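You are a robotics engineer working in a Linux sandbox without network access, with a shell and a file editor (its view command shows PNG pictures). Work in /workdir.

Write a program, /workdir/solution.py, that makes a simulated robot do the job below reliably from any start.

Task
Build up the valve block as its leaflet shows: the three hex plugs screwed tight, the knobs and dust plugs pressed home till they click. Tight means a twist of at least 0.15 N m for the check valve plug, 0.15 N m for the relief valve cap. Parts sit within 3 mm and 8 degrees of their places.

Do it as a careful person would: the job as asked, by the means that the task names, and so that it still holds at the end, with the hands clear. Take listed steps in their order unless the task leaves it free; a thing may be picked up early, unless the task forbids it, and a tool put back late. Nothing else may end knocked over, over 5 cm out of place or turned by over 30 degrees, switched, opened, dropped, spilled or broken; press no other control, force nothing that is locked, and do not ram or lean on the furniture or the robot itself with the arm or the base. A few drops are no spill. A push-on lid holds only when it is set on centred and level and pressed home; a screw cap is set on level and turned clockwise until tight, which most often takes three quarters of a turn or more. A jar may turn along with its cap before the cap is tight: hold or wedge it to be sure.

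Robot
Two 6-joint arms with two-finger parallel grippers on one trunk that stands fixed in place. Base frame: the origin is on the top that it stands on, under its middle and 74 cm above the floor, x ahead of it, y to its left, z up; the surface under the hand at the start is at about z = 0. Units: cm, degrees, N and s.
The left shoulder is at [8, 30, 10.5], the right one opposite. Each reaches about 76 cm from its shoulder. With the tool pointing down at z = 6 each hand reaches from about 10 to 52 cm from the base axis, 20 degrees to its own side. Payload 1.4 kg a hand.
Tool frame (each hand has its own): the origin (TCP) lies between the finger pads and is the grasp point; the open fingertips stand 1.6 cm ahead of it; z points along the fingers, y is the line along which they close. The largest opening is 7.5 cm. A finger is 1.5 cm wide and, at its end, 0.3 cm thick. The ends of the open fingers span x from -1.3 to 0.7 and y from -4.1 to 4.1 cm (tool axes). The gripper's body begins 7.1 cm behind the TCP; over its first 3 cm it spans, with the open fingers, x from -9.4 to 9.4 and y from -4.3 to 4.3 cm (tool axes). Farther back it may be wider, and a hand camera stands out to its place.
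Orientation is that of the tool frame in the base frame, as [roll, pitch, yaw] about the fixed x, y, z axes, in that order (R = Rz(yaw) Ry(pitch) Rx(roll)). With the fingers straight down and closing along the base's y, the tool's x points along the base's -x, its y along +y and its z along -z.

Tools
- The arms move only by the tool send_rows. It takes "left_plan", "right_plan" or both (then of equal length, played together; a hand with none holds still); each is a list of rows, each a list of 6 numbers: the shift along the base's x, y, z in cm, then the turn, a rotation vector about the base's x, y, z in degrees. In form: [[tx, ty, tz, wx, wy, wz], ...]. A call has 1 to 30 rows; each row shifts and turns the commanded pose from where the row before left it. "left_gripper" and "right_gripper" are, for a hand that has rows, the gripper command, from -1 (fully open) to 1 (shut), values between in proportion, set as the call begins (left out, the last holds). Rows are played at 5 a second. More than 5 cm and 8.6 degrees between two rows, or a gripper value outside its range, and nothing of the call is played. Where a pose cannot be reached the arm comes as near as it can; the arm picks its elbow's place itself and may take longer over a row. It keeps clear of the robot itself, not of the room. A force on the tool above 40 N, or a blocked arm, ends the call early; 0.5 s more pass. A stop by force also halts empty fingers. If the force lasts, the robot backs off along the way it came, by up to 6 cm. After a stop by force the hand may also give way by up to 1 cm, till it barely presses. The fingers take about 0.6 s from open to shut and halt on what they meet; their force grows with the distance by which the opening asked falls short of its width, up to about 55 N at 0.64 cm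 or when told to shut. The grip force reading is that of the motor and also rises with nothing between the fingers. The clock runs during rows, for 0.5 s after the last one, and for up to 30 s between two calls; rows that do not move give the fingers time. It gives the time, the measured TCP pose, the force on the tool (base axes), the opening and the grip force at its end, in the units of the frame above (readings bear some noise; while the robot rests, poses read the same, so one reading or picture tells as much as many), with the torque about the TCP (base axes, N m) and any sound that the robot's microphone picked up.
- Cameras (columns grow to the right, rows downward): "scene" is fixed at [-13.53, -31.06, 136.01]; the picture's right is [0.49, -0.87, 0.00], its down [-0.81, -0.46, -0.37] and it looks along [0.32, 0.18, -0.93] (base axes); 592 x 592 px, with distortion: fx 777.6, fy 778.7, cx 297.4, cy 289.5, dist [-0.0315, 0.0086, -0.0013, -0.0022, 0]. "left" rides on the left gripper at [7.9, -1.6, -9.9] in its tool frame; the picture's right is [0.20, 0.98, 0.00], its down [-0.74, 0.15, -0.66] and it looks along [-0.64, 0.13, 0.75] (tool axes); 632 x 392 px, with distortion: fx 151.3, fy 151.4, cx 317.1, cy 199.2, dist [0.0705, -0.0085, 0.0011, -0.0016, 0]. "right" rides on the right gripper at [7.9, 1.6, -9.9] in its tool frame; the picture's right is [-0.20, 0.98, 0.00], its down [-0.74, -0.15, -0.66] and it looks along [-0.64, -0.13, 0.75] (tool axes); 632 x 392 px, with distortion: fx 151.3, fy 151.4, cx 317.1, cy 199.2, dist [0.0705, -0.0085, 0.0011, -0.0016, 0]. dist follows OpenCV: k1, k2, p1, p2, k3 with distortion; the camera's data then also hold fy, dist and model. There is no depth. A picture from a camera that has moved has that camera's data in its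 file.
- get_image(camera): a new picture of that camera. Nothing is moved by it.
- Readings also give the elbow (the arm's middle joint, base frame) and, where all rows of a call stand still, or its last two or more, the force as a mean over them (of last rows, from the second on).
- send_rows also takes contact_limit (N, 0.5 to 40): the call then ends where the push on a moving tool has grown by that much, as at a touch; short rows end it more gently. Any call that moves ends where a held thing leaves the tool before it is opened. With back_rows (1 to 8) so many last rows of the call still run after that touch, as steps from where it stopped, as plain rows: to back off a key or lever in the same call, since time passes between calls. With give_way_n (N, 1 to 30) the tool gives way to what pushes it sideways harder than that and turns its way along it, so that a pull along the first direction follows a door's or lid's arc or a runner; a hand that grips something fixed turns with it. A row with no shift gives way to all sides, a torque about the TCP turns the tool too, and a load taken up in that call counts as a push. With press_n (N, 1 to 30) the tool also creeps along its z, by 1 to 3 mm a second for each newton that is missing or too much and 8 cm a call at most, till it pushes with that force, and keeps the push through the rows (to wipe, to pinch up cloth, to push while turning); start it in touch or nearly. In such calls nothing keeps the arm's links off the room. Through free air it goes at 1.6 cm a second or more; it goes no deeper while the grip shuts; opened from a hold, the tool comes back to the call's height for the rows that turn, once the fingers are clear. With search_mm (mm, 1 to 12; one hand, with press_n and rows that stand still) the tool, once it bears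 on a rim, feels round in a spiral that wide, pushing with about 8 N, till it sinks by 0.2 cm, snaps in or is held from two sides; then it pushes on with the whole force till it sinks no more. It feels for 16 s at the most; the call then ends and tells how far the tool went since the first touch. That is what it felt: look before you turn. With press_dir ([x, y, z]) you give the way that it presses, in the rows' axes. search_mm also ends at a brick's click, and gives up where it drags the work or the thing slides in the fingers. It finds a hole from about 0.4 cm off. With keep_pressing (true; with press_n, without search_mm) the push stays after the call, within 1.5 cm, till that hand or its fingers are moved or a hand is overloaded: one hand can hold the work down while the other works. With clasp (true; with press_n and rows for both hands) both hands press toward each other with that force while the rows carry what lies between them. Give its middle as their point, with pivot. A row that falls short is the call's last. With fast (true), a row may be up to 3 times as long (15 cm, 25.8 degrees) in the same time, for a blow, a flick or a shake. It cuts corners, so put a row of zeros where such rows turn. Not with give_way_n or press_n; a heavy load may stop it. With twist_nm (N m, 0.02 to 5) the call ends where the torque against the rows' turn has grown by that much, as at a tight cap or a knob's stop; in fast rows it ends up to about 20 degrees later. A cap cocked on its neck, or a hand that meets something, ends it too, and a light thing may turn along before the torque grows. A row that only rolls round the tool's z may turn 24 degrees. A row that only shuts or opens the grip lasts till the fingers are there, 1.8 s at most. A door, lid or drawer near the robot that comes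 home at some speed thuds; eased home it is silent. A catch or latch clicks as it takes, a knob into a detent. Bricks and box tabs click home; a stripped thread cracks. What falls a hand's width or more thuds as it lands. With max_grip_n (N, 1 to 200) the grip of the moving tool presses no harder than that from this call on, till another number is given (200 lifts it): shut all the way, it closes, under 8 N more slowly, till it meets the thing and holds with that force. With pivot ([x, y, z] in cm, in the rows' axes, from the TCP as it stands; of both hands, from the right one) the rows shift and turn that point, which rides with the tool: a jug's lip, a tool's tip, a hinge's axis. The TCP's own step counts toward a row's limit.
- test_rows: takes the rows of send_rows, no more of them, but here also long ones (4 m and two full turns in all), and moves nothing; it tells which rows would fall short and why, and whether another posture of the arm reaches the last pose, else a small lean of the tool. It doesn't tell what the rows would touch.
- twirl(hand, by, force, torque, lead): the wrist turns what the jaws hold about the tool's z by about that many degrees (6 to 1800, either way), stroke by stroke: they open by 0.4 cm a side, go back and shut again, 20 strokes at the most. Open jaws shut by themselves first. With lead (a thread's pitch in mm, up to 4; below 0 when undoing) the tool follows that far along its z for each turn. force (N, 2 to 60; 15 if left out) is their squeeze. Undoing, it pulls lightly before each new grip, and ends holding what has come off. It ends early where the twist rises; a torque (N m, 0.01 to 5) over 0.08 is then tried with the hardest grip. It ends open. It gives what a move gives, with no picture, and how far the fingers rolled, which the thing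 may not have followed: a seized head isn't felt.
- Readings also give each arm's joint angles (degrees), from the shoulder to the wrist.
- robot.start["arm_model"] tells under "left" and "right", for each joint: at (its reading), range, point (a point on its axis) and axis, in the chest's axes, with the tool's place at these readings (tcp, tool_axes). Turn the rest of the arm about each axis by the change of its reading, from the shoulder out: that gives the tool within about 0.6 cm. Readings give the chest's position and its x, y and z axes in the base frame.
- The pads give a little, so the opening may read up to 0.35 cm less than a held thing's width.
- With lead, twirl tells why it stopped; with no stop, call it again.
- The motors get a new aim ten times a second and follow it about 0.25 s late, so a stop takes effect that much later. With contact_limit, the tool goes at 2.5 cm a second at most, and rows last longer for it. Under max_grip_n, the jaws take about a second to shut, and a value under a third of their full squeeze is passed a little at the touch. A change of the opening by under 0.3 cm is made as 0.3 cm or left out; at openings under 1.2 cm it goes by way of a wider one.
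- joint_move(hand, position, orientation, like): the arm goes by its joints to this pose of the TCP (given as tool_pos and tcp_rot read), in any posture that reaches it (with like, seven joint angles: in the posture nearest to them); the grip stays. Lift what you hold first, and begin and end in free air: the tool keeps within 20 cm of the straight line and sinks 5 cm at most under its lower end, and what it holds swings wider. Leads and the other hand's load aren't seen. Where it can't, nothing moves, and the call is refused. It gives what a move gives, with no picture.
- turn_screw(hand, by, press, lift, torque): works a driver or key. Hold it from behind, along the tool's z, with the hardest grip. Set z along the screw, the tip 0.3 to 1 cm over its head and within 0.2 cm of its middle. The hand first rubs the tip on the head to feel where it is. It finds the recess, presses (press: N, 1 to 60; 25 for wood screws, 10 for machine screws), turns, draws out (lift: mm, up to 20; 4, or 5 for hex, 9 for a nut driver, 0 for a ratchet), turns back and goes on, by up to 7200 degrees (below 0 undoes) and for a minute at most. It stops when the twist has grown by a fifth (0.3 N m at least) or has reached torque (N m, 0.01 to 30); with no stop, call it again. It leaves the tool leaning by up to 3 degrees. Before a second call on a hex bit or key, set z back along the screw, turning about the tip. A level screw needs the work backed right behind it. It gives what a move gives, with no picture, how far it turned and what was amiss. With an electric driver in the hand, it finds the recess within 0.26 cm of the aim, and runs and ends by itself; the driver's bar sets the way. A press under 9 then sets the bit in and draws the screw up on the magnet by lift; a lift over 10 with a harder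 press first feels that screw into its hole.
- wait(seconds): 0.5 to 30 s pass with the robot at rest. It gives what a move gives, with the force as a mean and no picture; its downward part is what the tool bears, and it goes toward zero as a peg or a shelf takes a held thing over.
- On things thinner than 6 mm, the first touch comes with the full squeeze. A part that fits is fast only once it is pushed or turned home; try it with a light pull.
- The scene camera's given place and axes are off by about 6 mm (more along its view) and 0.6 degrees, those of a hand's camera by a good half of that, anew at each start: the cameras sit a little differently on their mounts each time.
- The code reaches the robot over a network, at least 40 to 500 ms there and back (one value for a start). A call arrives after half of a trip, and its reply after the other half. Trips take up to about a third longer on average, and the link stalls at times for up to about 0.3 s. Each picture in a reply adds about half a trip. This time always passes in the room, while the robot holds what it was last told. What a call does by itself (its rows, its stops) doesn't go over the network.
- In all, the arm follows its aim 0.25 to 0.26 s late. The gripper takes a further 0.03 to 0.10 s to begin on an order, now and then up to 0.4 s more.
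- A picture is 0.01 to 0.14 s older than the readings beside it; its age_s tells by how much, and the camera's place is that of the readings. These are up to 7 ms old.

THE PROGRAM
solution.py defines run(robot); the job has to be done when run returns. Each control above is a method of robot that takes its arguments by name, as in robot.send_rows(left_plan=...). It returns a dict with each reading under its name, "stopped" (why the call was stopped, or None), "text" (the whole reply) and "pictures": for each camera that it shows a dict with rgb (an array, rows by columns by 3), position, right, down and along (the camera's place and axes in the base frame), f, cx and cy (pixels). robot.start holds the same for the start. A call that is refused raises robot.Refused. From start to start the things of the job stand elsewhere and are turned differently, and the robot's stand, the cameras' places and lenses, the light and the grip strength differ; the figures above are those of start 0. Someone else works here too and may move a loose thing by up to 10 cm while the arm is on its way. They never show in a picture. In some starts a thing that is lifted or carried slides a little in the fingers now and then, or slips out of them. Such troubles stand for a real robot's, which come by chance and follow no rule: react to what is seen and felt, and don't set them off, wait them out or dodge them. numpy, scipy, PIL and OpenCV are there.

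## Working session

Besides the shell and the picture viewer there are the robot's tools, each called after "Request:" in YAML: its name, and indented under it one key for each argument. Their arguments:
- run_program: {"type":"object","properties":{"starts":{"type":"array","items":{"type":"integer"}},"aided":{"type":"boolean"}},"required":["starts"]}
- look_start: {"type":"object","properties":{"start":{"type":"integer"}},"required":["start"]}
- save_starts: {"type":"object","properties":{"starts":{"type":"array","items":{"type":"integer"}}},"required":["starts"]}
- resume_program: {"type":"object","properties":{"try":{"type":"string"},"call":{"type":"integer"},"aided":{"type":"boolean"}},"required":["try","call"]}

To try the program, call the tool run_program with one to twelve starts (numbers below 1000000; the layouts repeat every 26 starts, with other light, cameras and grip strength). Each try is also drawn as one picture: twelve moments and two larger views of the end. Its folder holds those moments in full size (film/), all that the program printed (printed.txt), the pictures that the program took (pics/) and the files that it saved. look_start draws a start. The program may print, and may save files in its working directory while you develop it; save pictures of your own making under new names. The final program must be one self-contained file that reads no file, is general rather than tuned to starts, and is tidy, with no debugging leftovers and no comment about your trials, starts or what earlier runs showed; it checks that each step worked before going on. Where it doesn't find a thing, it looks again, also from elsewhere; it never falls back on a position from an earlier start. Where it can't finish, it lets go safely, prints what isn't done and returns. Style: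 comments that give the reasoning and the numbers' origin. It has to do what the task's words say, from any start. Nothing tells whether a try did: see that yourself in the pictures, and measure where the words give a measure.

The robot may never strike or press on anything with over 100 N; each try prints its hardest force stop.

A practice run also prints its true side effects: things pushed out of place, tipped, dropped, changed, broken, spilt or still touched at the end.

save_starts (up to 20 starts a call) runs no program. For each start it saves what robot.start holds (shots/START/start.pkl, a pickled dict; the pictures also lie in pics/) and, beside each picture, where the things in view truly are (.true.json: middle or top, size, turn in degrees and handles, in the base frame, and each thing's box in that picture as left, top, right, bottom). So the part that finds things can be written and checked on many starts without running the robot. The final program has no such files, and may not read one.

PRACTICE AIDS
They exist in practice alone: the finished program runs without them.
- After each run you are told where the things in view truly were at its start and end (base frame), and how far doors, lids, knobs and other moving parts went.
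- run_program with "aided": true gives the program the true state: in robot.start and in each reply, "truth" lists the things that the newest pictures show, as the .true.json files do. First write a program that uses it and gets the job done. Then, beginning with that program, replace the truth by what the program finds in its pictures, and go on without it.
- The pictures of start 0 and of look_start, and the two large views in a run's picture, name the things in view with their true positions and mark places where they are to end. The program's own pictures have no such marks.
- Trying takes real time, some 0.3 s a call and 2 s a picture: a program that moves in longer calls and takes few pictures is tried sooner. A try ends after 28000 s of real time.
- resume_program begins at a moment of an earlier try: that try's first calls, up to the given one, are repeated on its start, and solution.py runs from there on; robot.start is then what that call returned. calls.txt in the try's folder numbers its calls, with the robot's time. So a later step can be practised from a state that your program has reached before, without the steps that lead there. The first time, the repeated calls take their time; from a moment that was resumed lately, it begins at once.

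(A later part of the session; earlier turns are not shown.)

View /workdir/v/a.png

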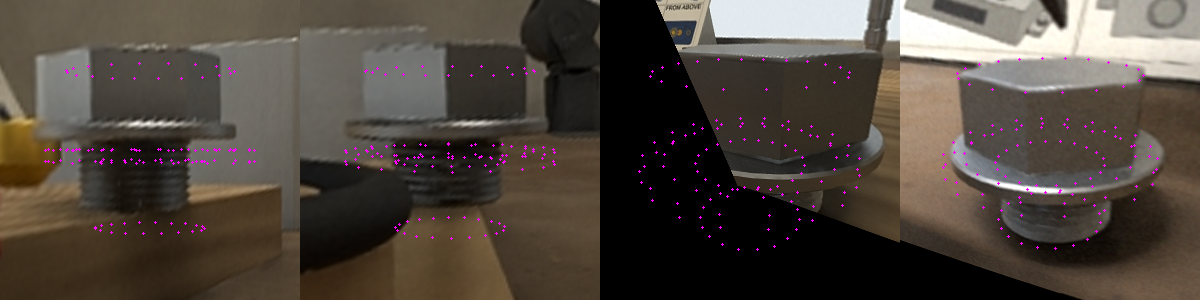

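```bash
cd /workdir && ls -la . src dev && wc -l src/*.py && cat src/00*.py src/10_base.py src/20_arm.py
```

```text
.:
total 144
drwxr-xr-x  9 agent agent  4096 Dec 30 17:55 .
drwxr-xr-x 22 root  root   4096 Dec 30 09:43 ..
-rwxr-xr-x  1 agent agent   426 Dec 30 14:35 build.sh
drwxr-xr-x  2 agent agent  4096 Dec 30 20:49 dev
drwxr-xr-x  2 agent agent  4096 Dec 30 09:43 pics
-rwxr-xr-x  1 agent agent   152 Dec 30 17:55 res.sh
drwxr-xr-x 37 agent agent  4096 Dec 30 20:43 runs
drwxr-xr-x 28 agent agent  4096 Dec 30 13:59 shots
-rw-r--r--  1 agent agent 89795 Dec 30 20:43 solution.py
drwxr-xr-x  2 agent agent  4096 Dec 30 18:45 src
drwxr-xr-x  3 agent agent  4096 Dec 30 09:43 start0
-rw-r--r--  1 agent agent   444 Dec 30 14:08 tools_truth.py
drwxr-xr-x  2 agent agent  4096 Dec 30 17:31 v

dev:
total 76120
drwxr-xr-x 2 agent agent     4096 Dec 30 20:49 .
drwxr-xr-x 9 agent agent     4096 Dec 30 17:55 ..
-rw-r--r-- 1 agent agent    79604 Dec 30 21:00 _all.py
-rw-r--r-- 1 agent agent     1126 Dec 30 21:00 a.py
-rw-r--r-- 1 agent agent 42452272 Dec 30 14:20 b1.pkl
-rw-r--r-- 1 agent agent     3790 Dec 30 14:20 b1.py
-rw-r--r-- 1 agent agent 35162291 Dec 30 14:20 b2.pkl
-rw-r--r-- 1 agent agent     2334 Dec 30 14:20 b2.py
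-rw-r--r-- 1 agent agent     1174 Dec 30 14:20 b3.py
-rw-r--r-- 1 agent agent    32224 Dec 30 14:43 c1.pkl
-rw-r--r-- 1 agent agent      986 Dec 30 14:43 c1.py
-rw-r--r-- 1 agent agent     1778 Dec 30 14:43 c2.py
-rw-r--r-- 1 agent agent      556 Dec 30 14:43 c3.py
-rw-r--r-- 1 agent agent     1675 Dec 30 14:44 c4.py
-rw-r--r-- 1 agent agent     1362 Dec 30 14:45 c5.py
-rw-r--r-- 1 agent agent     1426 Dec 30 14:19 cam.py
-rw-r--r-- 1 agent agent      726 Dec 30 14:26 d1.py
-rw-r--r-- 1 agent agent      420 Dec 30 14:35 e1.py
-rw-r--r-- 1 agent agent     1856 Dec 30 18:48 e10.py
-rw-r--r-- 1 agent agent     1819 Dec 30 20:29 e11.py
-rw-r--r-- 1 agent agent     2396 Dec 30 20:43 e12.py
-rw-r--r-- 1 agent agent     1842 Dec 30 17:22 e2.py
-rw-r--r-- 1 agent agent     1675 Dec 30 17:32 e3.py
-rw-r--r-- 1 agent agent     3150 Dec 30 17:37 e4.py
-rw-r--r-- 1 agent agent      948 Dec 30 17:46 e5.py
-rw-r--r-- 1 agent agent      690 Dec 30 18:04 e6.py
-rw-r--r-- 1 agent agent     1592 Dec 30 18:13 e7.py
-rw-r--r-- 1 agent agent     2299 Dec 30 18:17 e8.py
-rw-r--r-- 1 agent agent     2364 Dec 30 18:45 e9.py
-rw-r--r-- 1 agent agent     1067 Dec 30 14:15 exp1.py
-rw-r--r-- 1 agent agent      629 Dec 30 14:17 exp2.py
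-rw-r--r-- 1 agent agent      423 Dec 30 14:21 exp3.py
-rw-r--r-- 1 agent agent      479 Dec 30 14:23 exp4.py
-rw-r--r-- 1 agent agent      500 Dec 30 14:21 f1.py
-rw-r--r-- 1 agent agent      481 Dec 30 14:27 f2.py
-rw-r--r-- 1 agent agent     4669 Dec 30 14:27 f3.pkl
-rw-r--r-- 1 agent agent     4314 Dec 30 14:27 f3.py
-rw-r--r-- 1 agent agent     1189 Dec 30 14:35 fake.py
-rw-r--r-- 1 agent agent      712 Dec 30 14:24 g1.py
-rw-r--r-- 1 agent agent     4531 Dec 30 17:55 harness.py
-rw-r--r-- 1 agent agent     1618 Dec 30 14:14 kin.py
-rw-r--r-- 1 agent agent     1647 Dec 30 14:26 l1.py
-rw-r--r-- 1 agent agent     3479 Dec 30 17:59 lib.py
-rw-r--r-- 1 agent agent     1207 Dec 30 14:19 m1.py
-rw-r--r-- 1 agent agent     1238 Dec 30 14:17 mini.py
-rw-r--r-- 1 agent agent     2588 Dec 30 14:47 p1.py
-rw-r--r-- 1 agent agent     1233 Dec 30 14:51 p2.py
-rw-r--r-- 1 agent agent      854 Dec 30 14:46 recal.py
-rw-r--r-- 1 agent agent     1773 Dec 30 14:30 t1.py
-rw-r--r-- 1 agent agent      909 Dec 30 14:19 util.py
-rw-r--r-- 1 agent agent      741 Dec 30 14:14 ws.py
-rw-r--r-- 1 agent agent     3234 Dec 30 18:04 x.py
-rw-r--r-- 1 agent agent      338 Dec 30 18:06 zoom.py

src:
total 108
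drwxr-xr-x 2 agent agent  4096 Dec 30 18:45 .
drwxr-xr-x 9 agent agent  4096 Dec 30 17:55 ..
-rw-r--r-- 1 agent agent  4255 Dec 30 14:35 10_base.py
-rw-r--r-- 1 agent agent 17357 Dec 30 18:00 20_arm.py
-rw-r--r-- 1 agent agent 14356 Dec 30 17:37 30_block.py
-rw-r--r-- 1 agent agent  9633 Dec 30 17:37 40_parts.py
-rw-r--r-- 1 agent agent  8648 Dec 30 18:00 50_room.py
-rw-r--r-- 1 agent agent 12937 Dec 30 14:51 55_find.py
-rw-r--r-- 1 agent agent  8625 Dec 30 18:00 60_look.py
-rw-r--r-- 1 agent agent  3777 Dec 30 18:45 70_handle.py
  115 src/10_base.py
  333 src/20_arm.py
  300 src/30_block.py
  206 src/40_parts.py
  178 src/50_room.py
  240 src/55_find.py
  173 src/60_look.py
   69 src/70_handle.py
 1614 total
"""Builds up the valve block in the order of its leaflet.

Units are cm, degrees and N. A pose is a position and a rotation matrix in the base frame.
"""
import copy

import cv2
import numpy as np
from scipy.ndimage import map_coordinates
from scipy.optimize import least_squares, minimize
from scipy.sparse.csgraph import dijkstra
from scipy.spatial.transform import Rotation

UP = np.array([0.0, 0.0, 1.0])
DOWN = np.diag([-1.0, 1.0, -1.0])  # fingers straight down, closing along the base's y


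class Trouble(Exception):
    """A step did not work; the caller may look again and try anew."""


def turn(vector):
    """Rotation matrices of rotation vectors in degrees (any leading shape)."""
    vector = np.asarray(vector, float)
    flat = Rotation.from_rotvec(vector.reshape(-1, 3), degrees=True).as_matrix()
    return flat.reshape(vector.shape[:-1] + (3, 3))


def turn_of(matrix):
    """Rotation vectors in degrees of rotation matrices (any leading shape)."""
    flat = Rotation.from_matrix(matrix.reshape(-1, 3, 3)).as_rotvec(degrees=True)
    return flat.reshape(matrix.shape[:-2] + (3,))


def norm(vector):
    return np.linalg.norm(vector, axis=-1)


def unit(vector):
    return vector / (norm(vector)[..., None] + 1e-12)


def apply(matrix, vector):
    return (matrix @ np.asarray(vector, float)[..., None])[..., 0]


def transposed(matrix):
    return np.swapaxes(matrix, -1, -2)


def circle(count):
    angle = np.arange(count) * 2 * np.pi / count
    return np.c_[np.cos(angle), np.sin(angle), np.zeros(count)]


def sample(image, pixels):
    return map_coordinates(image, [pixels[..., 1], pixels[..., 0]], order=1, mode="nearest")


class View:
    """A picture with its lens and its camera's pose."""

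    # The hand lens's polynomial folds back beyond this squared radius, which is just
    # outside the picture's corners.
    FOLD = 6.5

    def __init__(self, picture):
        self.rgb = np.ascontiguousarray(picture["rgb"])
        self.eye = np.array(picture["position"], float)
        axes = np.array([picture["right"], picture["down"], picture["along"]], float).T
        self.axes = Rotation.from_matrix(axes).as_matrix()
        self.focal = np.array([picture["f"], picture.get("fy", picture["f"])], float)
        self.centre = np.array([picture["cx"], picture["cy"]], float)
        self.lens = np.array(picture.get("dist", np.zeros(5)), float)
        self.size = np.array(self.rgb.shape[1::-1])
        self.cache = {}

    def moved(self, step, pivot):
        """The same picture with the camera shifted by step[:3] and turned by step[3:]."""
        other, spin = copy.copy(self), turn(step[3:])
        other.axes = spin @ self.axes
        other.eye = pivot + spin @ (self.eye - pivot) + step[:3]
        return other

    def _bend(self, x, y):
        k1, k2, p1, p2, k3 = self.lens
        r2 = np.minimum(x * x + y * y, self.FOLD)
        gain = 1 + r2 * (k1 + r2 * (k2 + r2 * k3))
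        x, y = np.clip(x, -3, 3), np.clip(y, -3, 3)
        return gain, 2 * p1 * x * y + p2 * (r2 + 2 * x * x), p1 * (r2 + 2 * y * y) + 2 * p2 * x * y

    def pixel(self, points):
        local = (np.asarray(points, float) - self.eye) @ self.axes
        depth = np.maximum(local[..., 2], 0.05)
        x, y = local[..., 0] / depth, local[..., 1] / depth
        gain, dx, dy = self._bend(x, y)
        return np.stack([x * gain + dx, y * gain + dy], -1) * self.focal + self.centre

    def ray(self, pixels):
        bent = (np.asarray(pixels, float) - self.centre) / self.focal
        x, y = bent[..., 0], bent[..., 1]
        for _ in range(10):
            gain, dx, dy = self._bend(x, y)
            x, y = (bent[..., 0] - dx) / gain, (bent[..., 1] - dy) / gain
        return unit(np.stack([x, y, np.ones_like(x)], -1) @ self.axes.T)

    def ground(self, pixels, height):
        """Where the pixels' rays meet the level plane at that height."""
        ray = self.ray(pixels)
        return self.eye + ray * ((height - self.eye[2]) / np.minimum(ray[..., 2], -1e-3))[..., None]

    def holds(self, points, border=4):
        pixels = self.pixel(points)
        ahead = (np.asarray(points) - self.eye) @ self.axes[:, 2] > 1
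        return ahead & ((pixels >= border) & (pixels < self.size - 1 - border)).all(-1)
# ---------------------------------------------------------------------------------------------
# The hand and the arm
# ---------------------------------------------------------------------------------------------

TIP = 1.6  # the fingertips stand this far ahead of the TCP
WIDE = 7.5  # the largest opening
# A finger's shape, measured in pictures of the hand: tool z, back edge x, thickness.
# Its front edge is straight.
FINGER = np.array([
    [1.6, -0.45, 0.21], [0.5, -1.35, 0.39], [-0.5, -2.22, 0.53], [-1.5, -3.09, 0.74],
    [-3.0, -4.5, 1.34], [-4.3, -6.4, 1.84], [-5.5, -9.4, 2.6], [-7.0, -9.4, 2.8]])
FRONT = 0.66


def finger_at(z):
    """Back edge and thickness of a finger at that tool z."""
    return (np.interp(-z, -FINGER[:, 0], FINGER[:, 1]), np.interp(-z, -FINGER[:, 0], FINGER[:, 2]))


def hand_balls(opening, side):
    """Balls (x, y, z, radius) that fill the hand, in the tool frame.

    The fingertips touch 0.15 cm before they seem to. Away from them the balls are padded, as
    the hand's lean is known less well there.
    """
    balls = []
    for z in (TIP, 1.1, 0.4, -0.3, -1.1, -2.0, -3.0, -4.2, -5.6):
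        back, thick = finger_at(z)
        radius = max(thick / 2, 0.15)
        count = int(np.clip((FRONT - back) / (0.5 + radius), 2, 5)) + 1
        for x in np.linspace(FRONT - radius, back + radius, count):
            for sign in (-1, 1):
                balls.append([x, sign * (opening / 2 + radius), z, radius + 0.04 * (TIP - z)])
    balls += [[x, y, -8.0, 1.7] for x in (-0.4, -3.0, -5.8, -8.4) for y in (-3.5, 0, 3.5)]
    balls += [[-4.4, 0, -11.5, 3.5], [-4.4, 0, -15.0, 3.5], [-8.0, 0, -9.8, 2.2]]
    balls += [[7.9, -1.6 * side, -10.5, 2.1], [4.8, -1.1 * side, -11.2, 1.2],
              [2.0, -0.6 * side, -11.4, 1.2]]  # the camera and its stalk
    return np.array(balls)


class Arm:
    """One arm: its kinematics, and moves that make up for its soft, sticky joints.

    Joint angles here are the true ones: the motors' readings plus offsets found by camera.
    """

    # A link comes to rest this far short of its command (degrees, measured on free moves).
    # Most of that is friction, which the motor's reading shows; the backlash it does not show.
    PLAY = np.array([0.45, 0.85, 0.97, 0.68, 0.73, 0.62])
    BACKLASH = np.array([0.14, 0.01, 0.04, 0.04, 0.1, 0.06])
    LEVER = 15.0  # cm that weigh as much as a radian in the inverse kinematics

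    def __init__(self, robot, hand):
        self.robot, self.hand = robot, hand
        self.side = 1 if hand == "left" else -1
        model = robot.start["arm_model"][hand]
        self.used = [i for i, (low, high) in enumerate(model["range"]) if high > low]
        chest = np.array(robot.start["chest position"])
        self.rest = np.array(model["at"])[self.used]
        self.limits = np.array(model["range"])[self.used]
        self.points = np.array(model["point"])[self.used] + chest
        self.spindles = unit(np.array(model["axis"])[self.used])
        self.crosses = np.array([np.cross(np.eye(3), axis) for axis in self.spindles])
        self.rest_point = np.array(model["tcp"]) + chest
        self.rest_axes = Rotation.from_matrix(np.array(model["tool_axes"]).T).as_matrix()
        self.base = self.points[0] * [1, 1, 0]
        self.offsets = np.zeros(6)
        self.shift = np.zeros(3)  # of the whole arm, in the base frame
        self.mount = np.zeros(6)  # the camera's shift and turn off its nominal mount
        self.motors = self.rest.copy()
        self.load = None  # the part in the fingers, posed in the tool frame
        self.read(robot.start)
        self.command, self.sure = self.motors.copy(), True  # the commanded pose, as joint angles
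        self.leads = np.array([self.PLAY, -self.PLAY])  # for rising and for falling angles
        self.lens = View(robot.start["pictures"][hand])
        self.given_axes = self.read_axes.T @ self.lens.axes
        # The mount as the robot's description gives it.
        self.nominal_eye = np.array([7.9, -1.62 * self.side, -9.91])

    # -- kinematics

    def chain(self, joints):
        """The TCP's pose and each joint's point and axis, for any stack of joint angles."""
        angle = np.radians(np.asarray(joints, float) - self.rest)[..., None, None]
        spin = np.broadcast_to(np.eye(3), angle.shape[:-3] + (3, 3))
        shift = np.broadcast_to(self.shift, angle.shape[:-3] + (3,))
        points, axes = [], []
        for i, (point, cross) in enumerate(zip(self.points, self.crosses)):
            points.append(spin @ point + shift)
            axes.append(spin @ self.spindles[i])
            part = angle[..., i, :, :]
            spin = spin @ (np.eye(3) + np.sin(part) * cross + (1 - np.cos(part)) * (cross @ cross))
            shift = points[-1] - spin @ point
        return (spin @ self.rest_point + shift, spin @ self.rest_axes,
                np.stack(points, -2), np.stack(axes, -2))

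    def pose(self, joints=None):
        return self.chain(self.joints if joints is None else joints)[:2]

    @property
    def joints(self):
        return self.motors + self.offsets

    def solve(self, point, axes, seed=None, margin=2.5, rounds=14):
        """Joint angles for poses (any stack), and whether each pose is reached.

        The margin to the joints' ends leaves room for the play that commands add.
        """
        point, axes = np.asarray(point, float), np.asarray(axes, float)
        shape = np.broadcast_shapes(point.shape[:-1], axes.shape[:-2])
        low, high = self.limits.T + self.offsets + np.array([[margin], [-margin]])
        if seed is None:
            seed = self._seed(np.broadcast_to(point, shape + (3,)), axes)
        joints = np.broadcast_to(seed, shape + (6,)).copy()
        for count in range(rounds + 1):
            now, now_axes, points, spindles = self.chain(joints)
            twist = np.radians(turn_of(axes @ transposed(now_axes))) * self.LEVER
            error = np.concatenate([point - now, twist], -1)
            if count == rounds or norm(error).max() < 0.002:
                break
            rows = np.concatenate([np.cross(spindles, now[..., None, :] - points),
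                                   spindles * self.LEVER], -1)
            step = np.degrees(np.linalg.solve(rows @ transposed(rows) + 0.2 * np.eye(6),
                                              rows @ error[..., None])[..., 0])
            step *= np.minimum(1, 30 / (np.abs(step).max(-1, keepdims=True) + 1e-9))
            joints = np.clip(joints + step, low, high)
        return joints, norm(error) < 0.03

    def _seed(self, point, axes):
        """The rest posture, swung toward the wrist's place and rolled to the wanted heading."""
        wrist = point + apply(axes, self.rest_axes.T @ (self.points[4] * [0, 0, 1]
                              + self.points[5] * [1, 1, 0] - self.rest_point)) - self.base
        swing = np.degrees(np.arctan2(wrist[..., 1], wrist[..., 0]))
        change = axes @ self.rest_axes.T
        heading = np.degrees(np.arctan2(change[..., 1, 0] - change[..., 0, 1],
                                        change[..., 0, 0] + change[..., 1, 1]))
        seed = np.broadcast_to(self.rest, swing.shape + (6,)).copy()
        seed[..., 0] += swing * np.sign(self.spindles[0, 2])
        seed[..., 5] += ((heading - swing + 180) % 360 - 180) * np.sign(self.spindles[5, 2])
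        return seed

    def balls(self, joints, opening, load=None):
        """Centres and radii of balls that fill the hand, its load, the wrist and the forearm."""
        point, axes, points, _ = self.chain(joints)
        local = hand_balls(opening, self.side)
        if load is not None:
            local = np.vstack([local, load.balls()])
        centres = point[..., None, :] + local[:, :3] @ transposed(axes)
        elbow, wrist = points[..., 2, :], points[..., 3, :]
        links = np.stack([points[..., 4, :], wrist, (2 * wrist + elbow) / 3,
                          (wrist + 2 * elbow) / 3], -2)
        return np.concatenate([centres, links], -2), np.r_[local[:, 3], 4.5, 5.5, 4.0, 4.0]

    @property
    def home(self):
        """The posture in which the arm is folded over its own foot, out of the other's way."""
        return np.array([-18.0 * self.side - 12, -25, 100, 84, 90, 0])

    def bulk(self, joints=None):
        """A few big balls round the whole arm, for the other arm to avoid."""
        point, axes, points, _ = self.chain(self.joints if joints is None else joints)
        hand = point + np.array([[-1, 0, -2], [-5, 0, -7], [-4.4, 0, -14], [7, 0, -10.5]]) @ axes.T
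        share = np.linspace(0, 1, 6)[:, None]
        links = [points[i] + share * (points[i + 1] - points[i]) for i in (1, 2)]
        foot = self.base + [[0, 0, 1], [0, 0, 5]]
        return np.vstack([hand, foot] + links), np.r_[5.5, 6.5, 5, 3, np.full(14, 5.0)]

    # -- readings and pictures

    def read(self, reply):
        self.reply = reply
        self.width = reply[self.hand + "_width"]
        self.read_axes = Rotation.from_euler("xyz", reply[self.hand + "_tcp_rot"],
                                             degrees=True).as_matrix()
        # The TCP's reading has finer digits than the joints' readings.
        seed = np.array(reply[self.hand + "_joint angles"])[self.used]
        self.raw = self.solve(reply[self.hand + "_tool_pos"] + self.shift, self.read_axes, seed,
                              margin=-20, rounds=3)[0]
        self.motors = np.clip(self.motors, self.raw - self.BACKLASH, self.raw + self.BACKLASH)

    def camera(self, joints, mount=None):
        """The hand camera's pose at these joint angles."""
        mount = self.mount if mount is None else mount
        point, axes = self.pose(joints)
        eye = self.nominal_eye + self.given_axes @ mount[:3]
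        return point + axes @ eye, axes @ self.given_axes @ turn(mount[3:])

    def view_from(self, joints):
        """A view without a picture, to work out what the camera would see from there."""
        view = copy.copy(self.lens)
        view.eye, view.axes = self.camera(joints)
        return view

    def in_tool(self, view, mount=None):
        """The same picture with the camera posed in the tool frame."""
        mount = self.mount if mount is None else mount
        local = copy.copy(view)
        local.eye = self.nominal_eye + self.given_axes @ mount[:3]
        local.axes = self.given_axes @ turn(mount[3:])
        return local

    def picture(self):
        view = View(self.robot.get_image(camera=self.hand)["pictures"][self.hand])
        # The wrist creeps on after a move; the picture's own axes tell how far.
        _, axes, _, spindles = self.chain(self.raw)
        creep = turn_of(view.axes @ (axes @ self.given_axes).T)
        self.raw[3:] += np.linalg.lstsq(spindles[3:].T, creep, rcond=0.05)[0]
        self.motors = np.clip(self.motors, self.raw - self.BACKLASH, self.raw + self.BACKLASH)
        view.arm, view.motors, view.opening = self, self.motors.copy(), self.width
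        view.eye, view.axes = self.camera(self.joints)
        return view

    # -- moves

    def send(self, rows, opening=None, **options):
        if opening is not None:
            options[self.hand + "_gripper"] = float(np.clip(1 - 2 * opening / WIDE, -1, 1))
        options[self.hand + "_plan"] = [[round(float(v), 4) for v in row] for row in rows]
        self.read(self.robot.send_rows(**options))
        return self.reply

    def hold(self, rows=3, opening=None, **options):
        return self.send(np.zeros((rows, 6)), opening, **options)

    def lose_command(self):
        """After a stop or a call that moves by itself, the command is only roughly known."""
        self.command, self.sure = self.motors.copy(), False

    def rows_through(self, commands):
        """Rows that lead from the commanded pose through these commanded joint angles."""
        points, axes = self.pose(np.vstack([self.command, commands]))
        return np.c_[np.diff(points, axis=0), turn_of(axes[1:] @ transposed(axes[:-1]))]

    def follow(self, path, speed=20.0, rest=2, opening=None, free=True, **options):
        """Goes through these joint angles at up to that speed (cm/s).

        Each joint is commanded past its goal by its lead, the way it is going. A free move,
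        which touches nothing, shows what the leads are in that posture.
        """
        path, commands = np.vstack([self.joints, path]), []
        for start, goal in zip(path, path[1:]):
            way = goal - start
            heading = np.sign(way) * (np.abs(way) > 0.04)
            lead = np.choose(heading.astype(int), [self.leads.mean(0), *self.leads], mode="wrap")
            points, axes = self.pose(start + np.linspace(0, 1, 9)[:, None] * way)
            shift = norm(np.diff(points, axis=0)).max()
            swing = norm(turn_of(axes[1:] @ transposed(axes[:-1]))).max()
            count = int(np.ceil(8 * max(shift / min(speed / 5, 3.6), swing / 6.0, 0.1)))
            commands += [start + way * (i + 1) / count - self.offsets + lead for i in range(count)]
        commands = np.clip(commands, *(self.limits.T + np.array([[0.3], [-0.3]])))
        rows = []
        for step in self.rows_through(commands):  # a call's limits: 5 cm and 8.6 degrees a row
            pieces = int(max(norm(step[:3]) / 4.9, norm(step[3:]) / 8.5)) + 1
            rows += [step / pieces] * pieces
        rows += [np.zeros(6)] * rest
        for first in range(0, len(rows), 30):
            reply = self.send(rows[first:first + 30], opening, **options)
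            if reply["stopped"] or "out of reach" in reply["text"]:
                self.lose_command()
                return False
        self.command = commands[-1]
        if free and rest >= 3:
            self.learn(heading, lead, heading * (self.joints - start) > 0.03)
        return True

    def learn(self, heading, lead, moved):
        """Takes how far the joints trail now as their leads; one that stuck needs more."""
        if not self.sure:
            self.command, self.sure = self.motors + lead, True
            return
        trail = np.clip(self.command - self.motors, -self.PLAY - 1, self.PLAY + 1)
        self.command = self.motors + trail
        for leads, sign in zip(self.leads, (1, -1)):
            leads += (heading == sign) * np.where(moved, 0.7 * (trail - leads), 0.12 * sign)
        # The dead band cannot be much narrower or wider than it usually is.
        excess = self.leads[0] - self.leads[1]
        excess -= np.clip(excess, 1.2 * self.PLAY, 3.2 * self.PLAY)
        self.leads += excess * [-1 * (heading < 0), 1 * (heading > 0)]

    def line(self, point, axes, seed=None):
        """Joint angles along the straight way to a pose, or None where it leaves the reach."""
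        seed = self.joints if seed is None else seed
        start, start_axes = self.pose(seed)
        swing = turn_of(axes @ start_axes.T)
        count = int(max(norm(point - start) / 1.5, norm(swing) / 10)) + 1
        share = np.arange(1, count + 1)[:, None] / count
        path, reached = self.solve(start + share * (point - start),
                                   turn(share * swing) @ start_axes, seed, margin=0.8)
        return path if reached.all() else None

    def slide(self, point, axes, **options):
        path = self.line(point, axes)
        if path is None:
            raise Trouble("the pose is out of reach")
        return self.follow(path, **options)

    def miss(self, point, axes, spot):
        """How far a spot of the tool is from where that pose puts it, and the angle left."""
        now, now_axes = self.pose()
        return point + axes @ spot - now - now_axes @ spot, norm(turn_of(axes @ now_axes.T))

    def sink(self, depth, speed=3.0, rest=3, **options):
        point, axes = self.pose()
        return self.slide(point - depth * UP, axes, speed=speed, rest=rest, **options)

    def settle(self, point, axes, within=0.07, spot=(0, 0, TIP), height=0.25):
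        """Brings a spot of the tool onto the vertical through where that pose puts it.

        The last tenths of a millimetre are made with the wrist alone, whose lever is short.
        """
        spot = np.asarray(spot, float)
        for _ in range(6):
            off, angle = self.miss(point, axes, spot)
            if norm(off[:2]) > 0.35 or abs(off[2]) > height or angle > 2:
                moved = self.slide(point, axes, speed=5.0, rest=3)
            elif norm(off[:2]) > within:
                now, now_axes, points, spindles = self.chain(self.joints)
                ease = np.array([0.25, 0.05, 0.05, 1.0, 1.0, 0.3])
                pull = np.cross(spindles, now + now_axes @ spot - points)[:, :2].T * ease
                step = np.degrees(ease * (np.linalg.pinv(pull) @ off[:2]))
                moved = self.follow([self.joints + step], rest=3)
            else:
                return True
            if not moved:
                break
        return False

    def can_reach(self, path):
        """Asks the robot, which knows best where it would meet its own body."""
        path = np.vstack([self.joints, path]) - self.offsets
        steps = [np.linspace(start, goal, 4)[1:] for start, goal in zip(path, path[1:])]
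        rows = self.rows_through(np.vstack(steps)[-30:]).round(3).tolist()
        return "fall short" not in self.robot.test_rows(**{self.hand + "_plan": rows})["text"]cat: 'src/00*.py': No such file or directory
```

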